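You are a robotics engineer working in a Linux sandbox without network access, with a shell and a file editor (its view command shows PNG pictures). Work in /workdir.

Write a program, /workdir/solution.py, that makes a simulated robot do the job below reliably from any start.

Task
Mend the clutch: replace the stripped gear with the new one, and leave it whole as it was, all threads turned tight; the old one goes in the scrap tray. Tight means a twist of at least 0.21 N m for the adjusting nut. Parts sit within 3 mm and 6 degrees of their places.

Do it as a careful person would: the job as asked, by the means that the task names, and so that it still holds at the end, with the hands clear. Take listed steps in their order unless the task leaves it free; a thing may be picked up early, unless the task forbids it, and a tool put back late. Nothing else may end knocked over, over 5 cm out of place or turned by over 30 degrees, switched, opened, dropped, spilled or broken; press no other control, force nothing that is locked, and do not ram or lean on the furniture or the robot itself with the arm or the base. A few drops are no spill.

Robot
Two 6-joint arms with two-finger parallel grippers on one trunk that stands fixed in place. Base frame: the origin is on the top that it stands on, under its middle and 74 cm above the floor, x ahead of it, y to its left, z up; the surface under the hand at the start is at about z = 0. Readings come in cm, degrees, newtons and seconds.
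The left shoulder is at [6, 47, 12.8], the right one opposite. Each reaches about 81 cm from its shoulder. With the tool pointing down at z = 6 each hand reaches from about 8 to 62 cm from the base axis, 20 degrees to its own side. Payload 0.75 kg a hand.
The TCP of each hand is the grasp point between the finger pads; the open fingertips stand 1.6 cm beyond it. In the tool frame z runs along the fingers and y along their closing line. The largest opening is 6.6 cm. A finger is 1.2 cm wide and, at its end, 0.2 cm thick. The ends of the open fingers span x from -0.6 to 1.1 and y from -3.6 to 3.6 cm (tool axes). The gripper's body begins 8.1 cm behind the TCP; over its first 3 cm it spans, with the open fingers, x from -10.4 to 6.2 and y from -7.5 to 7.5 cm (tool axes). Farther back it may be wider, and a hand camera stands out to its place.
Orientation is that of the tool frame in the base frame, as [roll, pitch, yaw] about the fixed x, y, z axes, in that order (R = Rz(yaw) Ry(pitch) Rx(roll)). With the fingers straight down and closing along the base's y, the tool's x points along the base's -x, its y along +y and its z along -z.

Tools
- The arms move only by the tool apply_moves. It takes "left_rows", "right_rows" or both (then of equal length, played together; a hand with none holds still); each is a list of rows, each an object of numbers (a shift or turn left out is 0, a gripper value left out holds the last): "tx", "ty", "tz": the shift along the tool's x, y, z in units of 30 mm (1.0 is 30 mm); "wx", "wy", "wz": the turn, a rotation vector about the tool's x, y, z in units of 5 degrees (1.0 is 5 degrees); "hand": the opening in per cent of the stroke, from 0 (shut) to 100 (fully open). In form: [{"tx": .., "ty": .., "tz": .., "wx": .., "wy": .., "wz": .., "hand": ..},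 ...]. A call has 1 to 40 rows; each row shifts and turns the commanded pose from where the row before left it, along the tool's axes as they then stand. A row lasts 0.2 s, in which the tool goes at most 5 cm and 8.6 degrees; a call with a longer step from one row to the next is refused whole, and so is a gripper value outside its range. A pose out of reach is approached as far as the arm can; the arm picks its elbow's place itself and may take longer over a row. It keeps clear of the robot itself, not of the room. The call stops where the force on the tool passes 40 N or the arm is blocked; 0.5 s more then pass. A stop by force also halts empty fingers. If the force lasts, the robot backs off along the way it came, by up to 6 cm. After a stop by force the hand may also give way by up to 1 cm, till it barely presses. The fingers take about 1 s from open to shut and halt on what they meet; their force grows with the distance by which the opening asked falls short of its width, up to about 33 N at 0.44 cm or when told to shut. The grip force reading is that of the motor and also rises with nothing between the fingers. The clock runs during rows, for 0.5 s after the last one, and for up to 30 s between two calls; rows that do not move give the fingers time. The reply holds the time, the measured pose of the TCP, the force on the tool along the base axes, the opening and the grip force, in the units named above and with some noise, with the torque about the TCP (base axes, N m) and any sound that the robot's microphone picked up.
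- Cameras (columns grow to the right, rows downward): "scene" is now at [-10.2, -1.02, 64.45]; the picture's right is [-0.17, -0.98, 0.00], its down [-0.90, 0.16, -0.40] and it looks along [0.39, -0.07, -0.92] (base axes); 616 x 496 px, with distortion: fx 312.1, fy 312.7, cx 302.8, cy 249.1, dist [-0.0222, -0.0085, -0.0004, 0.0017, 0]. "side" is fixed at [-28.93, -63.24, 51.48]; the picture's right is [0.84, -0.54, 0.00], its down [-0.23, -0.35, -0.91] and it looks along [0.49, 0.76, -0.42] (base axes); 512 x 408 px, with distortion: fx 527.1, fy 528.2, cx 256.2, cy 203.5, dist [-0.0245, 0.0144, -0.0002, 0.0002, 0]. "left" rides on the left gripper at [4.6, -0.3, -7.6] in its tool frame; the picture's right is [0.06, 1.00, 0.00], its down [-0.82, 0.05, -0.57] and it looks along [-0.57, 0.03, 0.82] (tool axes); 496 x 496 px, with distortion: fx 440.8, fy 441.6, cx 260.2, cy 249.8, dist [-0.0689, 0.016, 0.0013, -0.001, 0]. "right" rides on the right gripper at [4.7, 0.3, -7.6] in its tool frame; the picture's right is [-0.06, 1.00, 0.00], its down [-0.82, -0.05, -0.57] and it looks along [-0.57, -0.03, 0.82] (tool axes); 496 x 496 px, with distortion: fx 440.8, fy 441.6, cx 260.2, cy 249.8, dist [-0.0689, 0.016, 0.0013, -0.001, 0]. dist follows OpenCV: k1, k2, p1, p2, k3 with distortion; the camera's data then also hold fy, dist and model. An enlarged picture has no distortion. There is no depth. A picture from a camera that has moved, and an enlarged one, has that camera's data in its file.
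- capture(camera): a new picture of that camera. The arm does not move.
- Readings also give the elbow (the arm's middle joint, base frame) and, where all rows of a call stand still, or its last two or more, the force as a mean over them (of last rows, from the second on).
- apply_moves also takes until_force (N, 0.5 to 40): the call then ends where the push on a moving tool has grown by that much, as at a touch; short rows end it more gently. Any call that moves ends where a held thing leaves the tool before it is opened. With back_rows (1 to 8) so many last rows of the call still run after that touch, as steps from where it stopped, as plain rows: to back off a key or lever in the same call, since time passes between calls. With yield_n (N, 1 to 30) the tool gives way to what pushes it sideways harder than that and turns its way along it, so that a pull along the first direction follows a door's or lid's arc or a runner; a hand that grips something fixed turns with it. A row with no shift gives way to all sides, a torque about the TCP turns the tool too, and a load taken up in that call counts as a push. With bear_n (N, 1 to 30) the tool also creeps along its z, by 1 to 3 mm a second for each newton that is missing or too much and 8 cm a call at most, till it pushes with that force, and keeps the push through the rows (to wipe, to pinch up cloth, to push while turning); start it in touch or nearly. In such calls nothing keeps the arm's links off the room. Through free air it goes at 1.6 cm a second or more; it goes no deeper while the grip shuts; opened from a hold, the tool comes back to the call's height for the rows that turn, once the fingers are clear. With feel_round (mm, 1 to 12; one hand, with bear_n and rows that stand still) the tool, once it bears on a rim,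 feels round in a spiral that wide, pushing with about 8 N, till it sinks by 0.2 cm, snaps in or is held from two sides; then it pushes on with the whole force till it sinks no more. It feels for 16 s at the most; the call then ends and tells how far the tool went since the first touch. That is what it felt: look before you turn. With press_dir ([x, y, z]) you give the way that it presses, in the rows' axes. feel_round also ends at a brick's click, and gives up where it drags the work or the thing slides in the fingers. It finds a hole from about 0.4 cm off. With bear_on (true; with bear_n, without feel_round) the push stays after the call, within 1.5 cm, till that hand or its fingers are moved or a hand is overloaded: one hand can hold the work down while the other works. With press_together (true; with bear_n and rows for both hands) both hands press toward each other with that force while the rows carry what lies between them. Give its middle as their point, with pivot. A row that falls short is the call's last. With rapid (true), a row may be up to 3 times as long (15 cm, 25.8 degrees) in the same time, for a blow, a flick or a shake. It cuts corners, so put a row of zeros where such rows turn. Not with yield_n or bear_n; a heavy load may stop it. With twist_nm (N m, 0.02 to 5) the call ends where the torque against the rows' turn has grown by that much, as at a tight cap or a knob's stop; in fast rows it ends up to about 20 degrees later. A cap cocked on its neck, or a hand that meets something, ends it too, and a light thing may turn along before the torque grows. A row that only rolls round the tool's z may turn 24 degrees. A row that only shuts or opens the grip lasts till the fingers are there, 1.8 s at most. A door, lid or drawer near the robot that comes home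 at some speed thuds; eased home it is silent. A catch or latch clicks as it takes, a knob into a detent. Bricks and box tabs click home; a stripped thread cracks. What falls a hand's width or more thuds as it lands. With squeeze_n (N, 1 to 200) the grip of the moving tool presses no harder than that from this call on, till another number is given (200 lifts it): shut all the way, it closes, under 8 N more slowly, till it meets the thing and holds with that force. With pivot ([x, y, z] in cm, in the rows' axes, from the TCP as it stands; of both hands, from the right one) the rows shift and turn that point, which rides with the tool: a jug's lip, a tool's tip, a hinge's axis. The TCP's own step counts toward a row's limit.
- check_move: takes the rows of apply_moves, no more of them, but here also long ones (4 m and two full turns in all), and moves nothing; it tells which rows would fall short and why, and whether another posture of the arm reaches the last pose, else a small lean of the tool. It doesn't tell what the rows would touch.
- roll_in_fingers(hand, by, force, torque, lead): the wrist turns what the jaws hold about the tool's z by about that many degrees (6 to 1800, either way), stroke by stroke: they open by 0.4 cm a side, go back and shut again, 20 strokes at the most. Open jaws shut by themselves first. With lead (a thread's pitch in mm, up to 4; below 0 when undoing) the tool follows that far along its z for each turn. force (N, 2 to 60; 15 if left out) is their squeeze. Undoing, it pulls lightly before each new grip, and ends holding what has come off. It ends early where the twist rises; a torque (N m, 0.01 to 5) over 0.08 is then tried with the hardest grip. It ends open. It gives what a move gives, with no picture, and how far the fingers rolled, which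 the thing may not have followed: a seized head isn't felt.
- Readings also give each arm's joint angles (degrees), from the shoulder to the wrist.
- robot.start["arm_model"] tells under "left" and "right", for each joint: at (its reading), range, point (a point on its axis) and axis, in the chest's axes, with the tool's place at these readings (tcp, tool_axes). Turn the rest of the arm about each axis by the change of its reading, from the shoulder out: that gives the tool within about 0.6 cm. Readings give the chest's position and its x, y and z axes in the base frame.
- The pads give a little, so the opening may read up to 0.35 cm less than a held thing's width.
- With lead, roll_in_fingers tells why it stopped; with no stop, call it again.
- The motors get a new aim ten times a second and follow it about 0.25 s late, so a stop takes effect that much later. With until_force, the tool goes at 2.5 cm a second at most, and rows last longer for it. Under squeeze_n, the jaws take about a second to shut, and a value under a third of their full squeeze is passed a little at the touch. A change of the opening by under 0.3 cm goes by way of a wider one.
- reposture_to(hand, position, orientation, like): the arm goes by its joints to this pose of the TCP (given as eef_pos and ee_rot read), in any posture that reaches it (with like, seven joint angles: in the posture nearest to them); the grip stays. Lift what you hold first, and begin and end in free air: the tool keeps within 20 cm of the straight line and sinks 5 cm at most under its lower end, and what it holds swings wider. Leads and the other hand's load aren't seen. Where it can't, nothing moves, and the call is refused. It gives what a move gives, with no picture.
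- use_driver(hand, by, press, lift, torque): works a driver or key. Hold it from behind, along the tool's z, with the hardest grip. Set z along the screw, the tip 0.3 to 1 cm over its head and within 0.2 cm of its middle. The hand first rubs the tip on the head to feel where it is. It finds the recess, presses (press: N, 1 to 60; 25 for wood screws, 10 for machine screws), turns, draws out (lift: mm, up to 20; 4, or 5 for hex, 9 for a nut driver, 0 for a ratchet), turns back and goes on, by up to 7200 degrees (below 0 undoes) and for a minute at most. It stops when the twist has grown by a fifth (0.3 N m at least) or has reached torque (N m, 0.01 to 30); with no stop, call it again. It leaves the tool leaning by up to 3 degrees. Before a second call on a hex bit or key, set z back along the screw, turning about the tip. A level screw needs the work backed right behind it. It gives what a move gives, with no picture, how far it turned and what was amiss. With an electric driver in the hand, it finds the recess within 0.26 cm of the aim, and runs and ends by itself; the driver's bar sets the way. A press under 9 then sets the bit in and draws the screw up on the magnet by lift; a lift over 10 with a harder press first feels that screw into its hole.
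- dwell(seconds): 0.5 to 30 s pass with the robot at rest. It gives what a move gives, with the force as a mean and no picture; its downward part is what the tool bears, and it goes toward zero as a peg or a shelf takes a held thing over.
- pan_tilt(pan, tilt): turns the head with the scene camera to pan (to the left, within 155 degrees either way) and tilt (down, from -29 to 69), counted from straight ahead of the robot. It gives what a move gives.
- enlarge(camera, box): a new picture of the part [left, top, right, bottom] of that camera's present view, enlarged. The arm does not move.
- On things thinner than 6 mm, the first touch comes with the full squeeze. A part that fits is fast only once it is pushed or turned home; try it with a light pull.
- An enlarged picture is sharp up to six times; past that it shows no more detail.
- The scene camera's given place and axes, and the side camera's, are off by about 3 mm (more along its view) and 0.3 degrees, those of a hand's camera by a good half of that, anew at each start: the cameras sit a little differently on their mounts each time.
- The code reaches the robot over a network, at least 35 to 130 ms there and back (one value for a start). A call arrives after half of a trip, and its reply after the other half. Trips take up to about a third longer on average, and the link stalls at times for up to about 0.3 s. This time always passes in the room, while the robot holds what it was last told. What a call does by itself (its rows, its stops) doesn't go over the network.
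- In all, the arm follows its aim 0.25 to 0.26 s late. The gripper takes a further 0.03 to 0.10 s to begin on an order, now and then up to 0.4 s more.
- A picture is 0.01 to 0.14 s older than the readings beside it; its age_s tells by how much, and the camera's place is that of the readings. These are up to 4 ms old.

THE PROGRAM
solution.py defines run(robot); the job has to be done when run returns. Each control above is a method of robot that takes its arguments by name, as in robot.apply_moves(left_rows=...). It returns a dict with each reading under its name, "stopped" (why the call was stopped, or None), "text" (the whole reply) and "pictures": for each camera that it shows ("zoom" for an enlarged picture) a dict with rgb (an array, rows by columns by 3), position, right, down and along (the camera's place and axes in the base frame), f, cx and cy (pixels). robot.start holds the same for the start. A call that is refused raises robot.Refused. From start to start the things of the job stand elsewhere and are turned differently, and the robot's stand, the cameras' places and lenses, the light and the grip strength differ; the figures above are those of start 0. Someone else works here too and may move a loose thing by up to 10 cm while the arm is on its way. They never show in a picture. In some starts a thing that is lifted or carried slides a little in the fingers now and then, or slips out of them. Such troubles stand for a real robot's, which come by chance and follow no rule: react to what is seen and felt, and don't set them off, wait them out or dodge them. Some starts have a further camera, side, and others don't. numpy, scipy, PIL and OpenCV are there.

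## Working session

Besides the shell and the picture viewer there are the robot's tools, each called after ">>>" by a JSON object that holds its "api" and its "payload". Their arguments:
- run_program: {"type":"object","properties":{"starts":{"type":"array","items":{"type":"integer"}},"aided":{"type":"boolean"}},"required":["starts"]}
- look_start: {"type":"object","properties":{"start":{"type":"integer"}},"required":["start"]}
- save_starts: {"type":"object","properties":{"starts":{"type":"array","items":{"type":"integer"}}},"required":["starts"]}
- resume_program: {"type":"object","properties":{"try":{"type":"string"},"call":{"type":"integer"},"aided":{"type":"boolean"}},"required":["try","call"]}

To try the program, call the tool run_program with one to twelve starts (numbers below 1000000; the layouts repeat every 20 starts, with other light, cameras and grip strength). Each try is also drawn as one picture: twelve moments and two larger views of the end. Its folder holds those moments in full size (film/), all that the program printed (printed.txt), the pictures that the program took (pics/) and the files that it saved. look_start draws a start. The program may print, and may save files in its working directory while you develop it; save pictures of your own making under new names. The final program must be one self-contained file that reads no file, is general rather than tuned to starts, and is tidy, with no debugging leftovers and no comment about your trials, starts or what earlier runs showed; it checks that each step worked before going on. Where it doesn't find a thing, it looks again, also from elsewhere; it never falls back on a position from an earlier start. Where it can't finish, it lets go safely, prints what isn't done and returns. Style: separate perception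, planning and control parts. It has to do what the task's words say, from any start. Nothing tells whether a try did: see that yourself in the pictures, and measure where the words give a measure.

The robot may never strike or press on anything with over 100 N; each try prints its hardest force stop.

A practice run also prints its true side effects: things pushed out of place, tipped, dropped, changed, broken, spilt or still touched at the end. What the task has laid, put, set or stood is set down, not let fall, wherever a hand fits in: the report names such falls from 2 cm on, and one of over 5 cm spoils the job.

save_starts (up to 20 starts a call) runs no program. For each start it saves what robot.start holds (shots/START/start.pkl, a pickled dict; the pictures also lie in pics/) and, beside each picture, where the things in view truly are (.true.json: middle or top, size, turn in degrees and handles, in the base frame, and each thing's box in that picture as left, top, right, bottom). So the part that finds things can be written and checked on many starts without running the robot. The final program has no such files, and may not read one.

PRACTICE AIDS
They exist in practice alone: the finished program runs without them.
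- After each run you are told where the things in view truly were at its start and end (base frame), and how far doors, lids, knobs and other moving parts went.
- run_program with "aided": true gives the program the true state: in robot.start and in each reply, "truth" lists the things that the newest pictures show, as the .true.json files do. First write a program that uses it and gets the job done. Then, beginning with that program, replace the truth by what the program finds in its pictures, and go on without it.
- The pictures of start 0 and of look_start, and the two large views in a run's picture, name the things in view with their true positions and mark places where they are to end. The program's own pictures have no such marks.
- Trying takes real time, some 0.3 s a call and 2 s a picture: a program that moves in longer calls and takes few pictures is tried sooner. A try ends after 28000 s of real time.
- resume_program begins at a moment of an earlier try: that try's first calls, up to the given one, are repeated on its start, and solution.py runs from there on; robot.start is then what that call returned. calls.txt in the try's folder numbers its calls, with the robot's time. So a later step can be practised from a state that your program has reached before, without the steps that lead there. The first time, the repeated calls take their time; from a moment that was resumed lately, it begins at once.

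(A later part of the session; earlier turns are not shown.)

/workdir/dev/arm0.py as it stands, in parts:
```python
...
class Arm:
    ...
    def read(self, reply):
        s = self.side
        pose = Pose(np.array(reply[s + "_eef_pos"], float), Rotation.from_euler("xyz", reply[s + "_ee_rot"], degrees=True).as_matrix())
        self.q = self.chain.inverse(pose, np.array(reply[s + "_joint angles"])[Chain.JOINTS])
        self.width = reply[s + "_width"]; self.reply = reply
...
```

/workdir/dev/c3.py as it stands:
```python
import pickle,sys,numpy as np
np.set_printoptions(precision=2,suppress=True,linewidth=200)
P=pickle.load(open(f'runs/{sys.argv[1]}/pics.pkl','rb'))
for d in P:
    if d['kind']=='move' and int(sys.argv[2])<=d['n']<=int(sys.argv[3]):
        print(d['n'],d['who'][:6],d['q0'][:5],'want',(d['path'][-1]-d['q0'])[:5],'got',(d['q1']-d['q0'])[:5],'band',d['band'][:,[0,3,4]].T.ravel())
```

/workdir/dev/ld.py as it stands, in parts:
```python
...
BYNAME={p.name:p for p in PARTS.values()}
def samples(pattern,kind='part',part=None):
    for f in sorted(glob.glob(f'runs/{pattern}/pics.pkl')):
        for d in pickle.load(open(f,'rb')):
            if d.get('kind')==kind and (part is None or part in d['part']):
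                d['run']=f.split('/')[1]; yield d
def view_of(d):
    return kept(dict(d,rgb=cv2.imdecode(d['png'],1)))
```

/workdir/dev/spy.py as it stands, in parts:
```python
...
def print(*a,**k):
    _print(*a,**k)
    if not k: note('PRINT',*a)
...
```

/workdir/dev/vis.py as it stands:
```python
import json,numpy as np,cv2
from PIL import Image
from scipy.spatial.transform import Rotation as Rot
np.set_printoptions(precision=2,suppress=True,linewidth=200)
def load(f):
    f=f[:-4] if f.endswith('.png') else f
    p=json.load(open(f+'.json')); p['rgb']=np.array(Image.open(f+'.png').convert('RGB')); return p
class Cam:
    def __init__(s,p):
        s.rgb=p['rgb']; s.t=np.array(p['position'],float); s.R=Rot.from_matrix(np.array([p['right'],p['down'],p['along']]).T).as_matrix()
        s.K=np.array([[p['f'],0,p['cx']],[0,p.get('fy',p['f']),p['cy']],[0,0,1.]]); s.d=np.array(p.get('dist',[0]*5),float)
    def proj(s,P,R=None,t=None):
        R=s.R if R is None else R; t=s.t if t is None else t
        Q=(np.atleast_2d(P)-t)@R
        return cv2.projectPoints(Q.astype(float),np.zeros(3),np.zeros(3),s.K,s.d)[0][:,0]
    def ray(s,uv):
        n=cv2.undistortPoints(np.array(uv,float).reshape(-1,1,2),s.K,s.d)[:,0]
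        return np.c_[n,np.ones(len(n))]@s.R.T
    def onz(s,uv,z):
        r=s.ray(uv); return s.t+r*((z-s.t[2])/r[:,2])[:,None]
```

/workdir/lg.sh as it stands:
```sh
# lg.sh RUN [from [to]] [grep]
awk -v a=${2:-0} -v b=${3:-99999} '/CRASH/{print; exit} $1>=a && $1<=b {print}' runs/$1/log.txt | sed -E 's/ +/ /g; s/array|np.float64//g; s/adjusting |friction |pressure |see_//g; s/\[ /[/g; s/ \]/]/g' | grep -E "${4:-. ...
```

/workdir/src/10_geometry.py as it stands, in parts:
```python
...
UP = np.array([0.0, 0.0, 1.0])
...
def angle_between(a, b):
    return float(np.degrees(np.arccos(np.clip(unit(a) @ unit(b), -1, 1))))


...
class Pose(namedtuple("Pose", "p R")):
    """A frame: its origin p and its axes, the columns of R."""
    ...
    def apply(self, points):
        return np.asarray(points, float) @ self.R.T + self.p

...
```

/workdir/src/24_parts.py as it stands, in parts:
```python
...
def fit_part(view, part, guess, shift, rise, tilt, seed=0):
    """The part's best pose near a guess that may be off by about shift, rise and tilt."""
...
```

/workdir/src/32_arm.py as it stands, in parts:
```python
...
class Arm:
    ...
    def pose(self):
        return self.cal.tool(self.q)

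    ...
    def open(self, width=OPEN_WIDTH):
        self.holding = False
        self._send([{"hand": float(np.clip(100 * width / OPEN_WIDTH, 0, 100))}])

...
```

```bash
cd /workdir && sh lg.sh 015_start10 315 369 | cut -c1-150; python3 dev/c3.py 015_start10 320 342 | cut -c1-170
```

```text
 315 618 stand None ([14.5, -3.0, 6.1], -90.0, 0)
 317 620 stand (([14.48, -3.12, 0.]), (0.1)) ([14.5, -3.0, 6.1], -90.0, 0)
 318 620 see held disc [14.03 -2.5 14.29] lean [1.16 -0.5] moved [-0.03 -0. 0.01] ERR [0.03 -0.1 -0.06] tilt 1
 320 624 see held disc [14.9 -2.95 12.94] lean [0.06 -0.77] moved [-0.02 0. 0.01] ERR [-0. -0.06 -0.01] tilt 1
 328 636 settle False 8 [0.26 -0.03 0.12]
 329 638 nudge [15.21 -3.22 13.9] lean [1.22 0.22] q6 79 F [-0.2 -0.1 4.3] Tz -0.01 w 4.48 [-0. -0. -1.17]
 330 640 nudge [15.41 -3.15 14.42] lean [1.3 -0.28] q6 79 F [0.2 -1.3 0.2] Tz 0.0 w 4.48 [0. 0. 0.6]
 331 640 see held disc [15.18 -3.16 12.72] lean [-0.11 0.36] moved [-0. -0.01 0.01] ERR [-0.03 -0.06 -0.03] tilt 0
 339 652 settle False 8 [0.13 -0.04 0.05]
 340 654 nudge [14.99 -3.16 13.86] lean [-0.38 0.28] q6 79 F [-1. 10. -3.] Tz 0.02 w 4.48 [-0. -0. -1.1]
 341 656 nudge [15.11 -3.12 14.63] lean [-0.42 -0.4] q6 79 F [-1.1 2. -1.9] Tz 0.01 w 4.48 [0. 0. 0.6]
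 342 656 see held disc [14.81 -3.17 12.9] lean [1.62 0.43] moved [0.01 0. 0.] ERR [0.01 -0.07 -0.05] tilt 2
 350 667 settle False 8 [0.05 -0.07 0.15]
 351 670 nudge [15.14 -3.27 13.9] lean [-0.48 0.28] q6 79 F [1.2 -3.3 6.7] Tz -0.04 w 4.48 [-0. -0. -1.2]
 352 671 nudge [15.18 -3.24 14.3] lean [-0.29 -0.02] q6 79 F [1.9 -5.8 0.5] Tz 0.0 w 4.48 [0. 0. 0.6]
 353 671 see held disc [14.94 -3.25 12.59] lean [1.47 0.06] moved [-0. 0. 0.] ERR [0.05 -0.05 0.04] tilt 2
 361 684 settle False 8 [0.06 0.02 0.13]
 362 686 nudge [14.81 -3.13 13.32] lean [-0.56 0.68] q6 79 F [-0.3 -0.1 0.5] Tz 0.01 w 4.48 [-0. -0. -1.18]
 363 688 touch [14.8 -3.1 11.13] lean [-0.69 0.7] q6 79 F [-1.1 1.8 -1.3] Tz -0.04 w 4.48 miss [-0.01 0.03 -0.]
 364 691 touch [14.79 -3.08 9.11] lean [-0.38 0.86] q6 80 F [-0.6 2.8 1.] Tz 0.04 w 4.48 miss [-0.02 0.05 0.18]
 369 700 stand (([14.52, -3.02, 0.]), (0.1)) ([14.5, -3.0, 6.1], -90.0, 0)
 369 700 see on_shaft disc [14.51 -3.09 7.4] lean [0.02 -0.1] moved [-0.01 -0.07 -0.] ERR [0.01 0.01 -0.05] tilt 0
 369 700 TAKE plate
 369 700 LOCATE plate
320 glide [79.66 31.19 60.05  0.85 87.88] want [ 0.46 -0.42  1.45  0.06 -1.79] got [ 0.13 -0.27  1.35  0.19 -1.73] band [-1.52 -0.22  0.42  0.74  0.16  0.38]
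321 nudge [79.79 30.92 61.39  1.04 86.15] want [0.   0.   0.   0.64 0.04] got [-0.23 -0.01 -0.21  0.38  0.39] band [-1.48 -0.08  0.41  0.69  0.14  0.38]
322 glide [79.56 30.91 61.18  1.42 86.54] want [ 0.56 -0.14  0.31 -0.52 -0.45] got [ 0.39 -0.15  0.09 -0.74 -0.39] band [-1.48 -0.08  0.44  0.79  0.1   0.24]
323 nudge [79.95 30.76 61.27  0.67 86.15] want [ 0.   -0.    0.    0.63  0.17] got [-0.01 -0.05  0.    0.36  0.31] band [-1.45 -0.01  0.53  0.82  0.07  0.23]
324 nudge [79.94 30.71 61.28  1.03 86.46] want [ 0.    0.18  0.    0.3  -0.15] got [-0.3   0.63 -0.37  0.53  0.26] band [-1.45 -0.01  0.56  0.93  0.06  0.17]
325 nudge [79.64 31.34 60.91  1.56 86.72] want [ 0.   -0.23  0.    0.46 -0.02] got [-0.23 -0.4  -0.03  0.53 -0.17] band [-1.45 -0.01  0.54  0.83 -0.11  0.12]
326 nudge [79.41 30.94 60.87  2.1  86.55] want [0.   0.2  0.   0.46 0.18] got [-0.23  0.47 -0.22  0.48  0.46] band [-1.45 -0.01  0.53  0.81 -0.11  0.12]
327 glide [79.18 31.41 60.66  2.57 87.01] want [ 0.94 -0.65  0.84 -1.67 -0.92] got [ 0.66 -0.69  0.69 -1.67 -0.95] band [-1.45 -0.01  0.53  0.8  -0.14  0.01]
328 nudge [79.84 30.72 61.35  0.9  86.06] want [ 0.    1.32  0.   -0.   -0.06] got [-0.2   0.58 -0.09  0.05 -0.18] band [-1.42  0.1   0.53  0.8  -0.13  0.02]
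329 nudge [79.64 31.3  61.26  0.95 85.88] want [ 0.   -0.68  0.    0.    0.05] got [-0.23 -0.57 -0.05 -0.    0.11] band [-1.42  0.1   0.53  0.8  -0.13  0.02]
331 glide [79.34 30.71 61.26  0.92 85.96] want [0.74 0.02 0.31 0.06 0.07] got [ 0.64 -0.03  0.55  0.07 -0.31] band [-1.42  0.1   0.53  0.8  -0.13  0.02]
332 nudge [79.98 30.68 61.81  0.99 85.65] want [0.   0.   0.   0.23 0.12] got [-0.16 -0.05 -0.3   0.32  0.3 ] band [-1.41  0.14  0.53  0.8  -0.08  0.17]
333 nudge [79.83 30.64 61.51  1.3  85.95] want [0.   0.   0.   0.28 0.14] got [-0.01  0.   -0.04  0.    0.04] band [-1.41  0.14  0.52  0.76 -0.11  0.09]
334 nudge [79.82 30.64 61.47  1.3  85.99] want [0.   0.   0.   0.3  0.14] got [-0.15 -0.01 -0.04  0.42  0.02] band [-1.41  0.14  0.55  0.87 -0.09  0.13]
335 nudge [79.67 30.63 61.43  1.72 86.01] want [0.   0.18 0.   0.24 0.15] got [-0.07  0.25 -0.14  0.14  0.22] band [-1.41  0.14  0.53  0.83 -0.08  0.18]
336 nudge [79.6  30.88 61.29  1.86 86.23] want [0.   0.   0.   0.26 0.08] got [-0.17  0.   -0.03  0.41  0.01] band [-1.41  0.14  0.55  0.87 -0.09  0.15]
337 nudge [79.43 30.88 61.26  2.28 86.23] want [0.   0.   0.   0.24 0.11] got [-0.02 -0.08  0.1   0.02 -0.12] band [-1.41  0.14  0.53  0.8  -0.08  0.19]
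338 nudge [79.41 30.8  61.36  2.29 86.12] want [0.   0.   0.   0.27 0.13] got [-0.02  0.03 -0.07  0.    0.04] band [-1.41  0.14  0.55  0.89 -0.05  0.28]
339 nudge [79.39 30.84 61.29  2.3  86.16] want [ 0.    1.25  0.    0.   -0.06] got [-0.13  0.52 -0.05  0.23 -0.01] band [-1.41  0.14  0.59  1.   -0.04  0.31]
340 nudge [79.26 31.35 61.24  2.52 86.15] want [ 0.   -0.68  0.   -0.    0.05] got [-0.2  -0.71 -0.29  0.15  0.33] band [-1.41  0.14  0.59  1.   -0.04  0.31]
342 glide [79.01 30.7  60.95  2.7  86.41] want [ 0.9   0.02  0.63 -1.67 -0.46] got [ 0.79 -0.06  0.14 -1.55 -0.28] band [-1.41  0.14  0.59  1.   -0.04  0.31]
```

```bash
cd /workdir && cat > dev/c5.py <<'E'
import pickle,sys,glob,numpy as np
np.set_printoptions(precision=2,suppress=True,linewidth=200)
for f in sorted(glob.glob(f'runs/{sys.argv[1]}*/pics.pkl')):
    M=[d for d in pickle.load(open(f,'rb')) if d['kind']=='move' and d['side']=='left']
    W=np.array([d['band'][1]-d['band'][0] for d in M]); n=np.array([d['n'] for d in M])
    N=[d for d in M if d['who']=='nudge' and d['free']]
    e=np.array([d['q1']-d['path'][-1] for d in N]); k=np.array([d['n']<170 for d in N])
    print(f.split('/')[1][4:],'w',np.median(W[(n>60)&(n<170)],0)[:5],'max',W.max(0)[:5],'nudge rms',np.sqrt((e[k]**2).mean(0))[:5],'late',np.sqrt((e[~k]**2).mean(0))[:5],len(N))
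E
python3 dev/c5.py 015
```

```text
start0 w [0.29 2.03 0.91 0.37 0.48] max [0.34 2.25 1.5  0.53 0.62] nudge rms [0.1  0.03 0.06 0.17 0.13] late [0.08 0.14 0.14 0.16 0.17] 105
start1 w [0.42 2.14 0.49 0.37 0.29] max [0.43 2.56 1.29 0.8  0.52] nudge rms [0.05 0.15 0.22 0.12 0.21] late [0.05 0.13 0.27 0.13 0.22] 158
start10 w [0.47 2.13 0.8  0.28 0.32] max [1.7  2.92 1.   0.58 0.48] nudge rms [0.08 0.07 0.1  0.17 0.16] late [0.14 0.15 0.2  0.14 0.19] 156
start2 w [0.16 1.7  0.96 0.2  0.3 ] max [0.38 2.31 1.01 0.46 0.62] nudge rms [0.07 0.13 0.17 0.16 0.19] late [0.07 0.08 0.1  0.16 0.17] 136
start3 w [0.46 2.5  0.83 0.39 0.33] max [1.55 3.28 1.16 0.53 0.59] nudge rms [0.08 0.16 0.21 0.14 0.24] late [0.15 0.13 0.17 0.11 0.22] 131
start5 w [0.28 1.94 0.78 0.28 0.18] max [0.61 3.07 1.13 0.72 0.69] nudge rms [0.08 0.1  0.1  0.16 0.18] late [0.07 0.12 0.11 0.13 0.18] 155
start6 w [0.31 1.96 0.77 0.31 0.25] max [0.62 2.62 1.21 0.46 0.61] nudge rms [0.06 0.13 0.13 0.14 0.18] late [0.1  0.08 0.07 0.14 0.16] 127
start7 w [0.27 2.11 0.96 0.19 0.37] max [0.65 2.65 1.43 0.9  0.54] nudge rms [0.05 0.11 0.12 0.14 0.17] late [0.16 0.12 0.19 0.14 0.18] 113
start8 w [0.41 2.2  0.56 0.21 0.34] max [0.41 2.78 1.34 1.19 0.53] nudge rms [0.07 0.16 0.18 0.14 0.17] late [0.24 0.06 0.05 0.37 0.1 ] 62
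start9 w [0.22 2.19 0.69 0.16 0.37] max [0.3  2.75 0.95 0.84 0.47] nudge rms [0.07 0.09 0.1  0.15 0.14] late [0.05 0.06 0.07 0.18 0.15] 104
```

```bash
cd /workdir && cat dev/ed.py && python3 - <<'E'
import pickle
s=pickle.load(open('/workdir/shots/0/start.pkl','rb'))
print(s['arm_model']['left']['range'], s['arm_model']['right']['range'])
E
cp -r src dev/src_v1
```

```text
def sub(f,*pairs):
    f='/workdir/'+f; s=open(f).read()
    for a,b in zip(pairs[::2],pairs[1::2]):
        assert a in s,(f,a); s=s.replace(a,b)
    open(f,'w').write(s)
def cut(f,a,b,new):
    f='/workdir/'+f; s=open(f).read(); i=s.index(a); j=s.index(b,i+1) if b else len(s)
    open(f,'w').write(s[:i]+new+s[j:])
[[-175.0, 175.0], [-104.0, 70.0], [0.0, 0.0], [2.0, 178.0], [-175.0, 175.0], [-105.0, 126.0], [-175.0, 175.0]] [[-175.0, 175.0], [-104.0, 70.0], [0.0, 0.0], [2.0, 178.0], [-175.0, 175.0], [-105.0, 126.0], [-175.0, 175.0]]
```

```bash
cd /workdir && nproc && cat > dev/c6.py <<'E'
exec(open('dev/ld.py').read())
from multiprocessing import Pool
cv2.setNumThreads(1)
def f(d):
    v=view_of(d); part=BYNAME[d['part']]; g=Pose(*d['guess']); t=d['truth']
    fits=[fit_part(v,part,g,*s) for s in ((0.15, 0.01, 0.1),(0.15, 0.2, 3.0),(0.4, 0.4, 12.0))]
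    return d['part'],d['who'],d['run'],d['n'],[x.score for x in fits],[x.pose.apply([0,0,part.height/2])[2]-t['centre'][2] for x in fits],[angle_between(x.pose.axis,UP)-t['tilt'] for x in fits]
D=[d for d in samples('015*') if d['truth'] and d['got'] and (d['who']!='grip_nut' or d['n']%5==0)]
R=Pool().map(f,D)
for k in sorted({r[:2] for r in R}):
    S=np.array([r[4] for r in R if r[:2]==k]); Z=np.array([r[5] for r in R if r[:2]==k]); T=np.array([r[6] for r in R if r[:2]==k])
    print(k[0][:8],k[1][:8],len(S),'score %.2f %.2f'%(S.max(1).min(),np.median(S.max(1))),'gain max',(S-S[:,:1]).max(0)[1:],'zerr',np.abs(Z).max(0),'tilt',np.abs(T).max(0).round(0))
E
OMP_NUM_THREADS=1 OPENBLAS_NUM_THREADS=1 python3 dev/c6.py
```

```text
2
adjustin grip_nut 45 score 1.87 2.02 gain max [0.03 0.03] zerr [0.12 0.09 0.1 ] tilt [0. 2. 2.]
adjustin locate 9 score 1.83 1.90 gain max [0.01 0.08] zerr [0.   0.22 0.33] tilt [ 0.  3. 27.]
adjustin on_shaft 28 score 1.92 2.03 gain max [0.06 0.06] zerr [0.19 0.11 0.14] tilt [0. 3. 8.]
adjustin see_held 38 score 1.76 1.95 gain max [0.06 0.06] zerr [0.19 0.19 0.46] tilt [ 0.  3. 31.]
adjustin take 19 score 1.77 1.98 gain max [0.04 0.02] zerr [0.19 0.23 0.24] tilt [ 0.  2. 26.]
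friction locate 10 score 1.59 1.79 gain max [0.03 0.03] zerr [0.07 0.19 0.2 ] tilt [0. 2. 2.]
friction on_shaft 19 score 1.65 1.73 gain max [0.06 0.06] zerr [0.05 0.14 0.16] tilt [0. 4. 4.]
friction see_held 41 score 1.36 1.83 gain max [0.19 0.19] zerr [0.14 0.18 0.18] tilt [4. 4. 4.]
friction take 20 score 1.54 1.68 gain max [0.08 0.08] zerr [0.08 0.18 0.18] tilt [0. 2. 3.]
new gear locate 20 score 1.84 1.89 gain max [0.62 0.62] zerr [0.5  0.24 0.26] tilt [16.  1.  2.]
new gear on_shaft 10 score 1.46 1.56 gain max [0.02 0.01] zerr [0.   0.16 0.82] tilt [0. 2. 7.]
new gear see_held 21 score 1.82 1.88 gain max [0.03 0.03] zerr [0.1  0.11 0.1 ] tilt [1. 1. 1.]
new gear take 10 score 1.86 1.87 gain max [0.09 0.09] zerr [0.04 0.24 0.24] tilt [1. 1. 1.]
pressure locate 9 score 1.63 1.91 gain max [0.05 0.05] zerr [0.02 0.22 0.24] tilt [0. 3. 4.]
pressure on_shaft 19 score 1.58 1.76 gain max [0.04 0.03] zerr [0.01 0.32 0.85] tilt [0. 2. 4.]
pressure see_held 39 score 1.47 1.65 gain max [0.05 0.05] zerr [0.14 0.17 0.17] tilt [1. 1. 2.]
pressure take 19 score 1.62 1.76 gain max [0.06 0.06] zerr [0.03 0.17 0.18] tilt [0. 3. 3.]
spring locate 9 score 1.98 2.03 gain max [0.04 0.04] zerr [0.01 0.1  0.15] tilt [0. 2. 1.]
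spring on_shaft 19 score 1.40 1.49 gain max [0.02 0.02] zerr [0.   0.14 0.3 ] tilt [0. 2. 3.]
spring see_held 38 score 1.60 1.97 gain max [0.07 0.07] zerr [0.17 0.13 0.12] tilt [2. 2. 2.]
spring take 19 score 1.49 1.61 gain max [0.03 0.03] zerr [0.01 0.2  0.26] tilt [0. 2. 2.]
stripped locate 10 score 1.39 1.59 gain max [0.07 0.11] zerr [0.01 0.1  0.12] tilt [ 0.  5. 12.]
stripped on_shaft 10 score 1.16 1.31 gain max [0.06 0.07] zerr [0.   0.42 0.98] tilt [ 0.  6. 11.]
stripped see_held 20 score 1.38 1.59 gain max [0.14 0.16] zerr [0.39 0.2  0.35] tilt [ 7.  5. 22.]
stripped take 10 score 1.24 1.33 gain max [0.09 0.1 ] zerr [0.01 0.35 0.57] tilt [ 0.  7. 11.]
```

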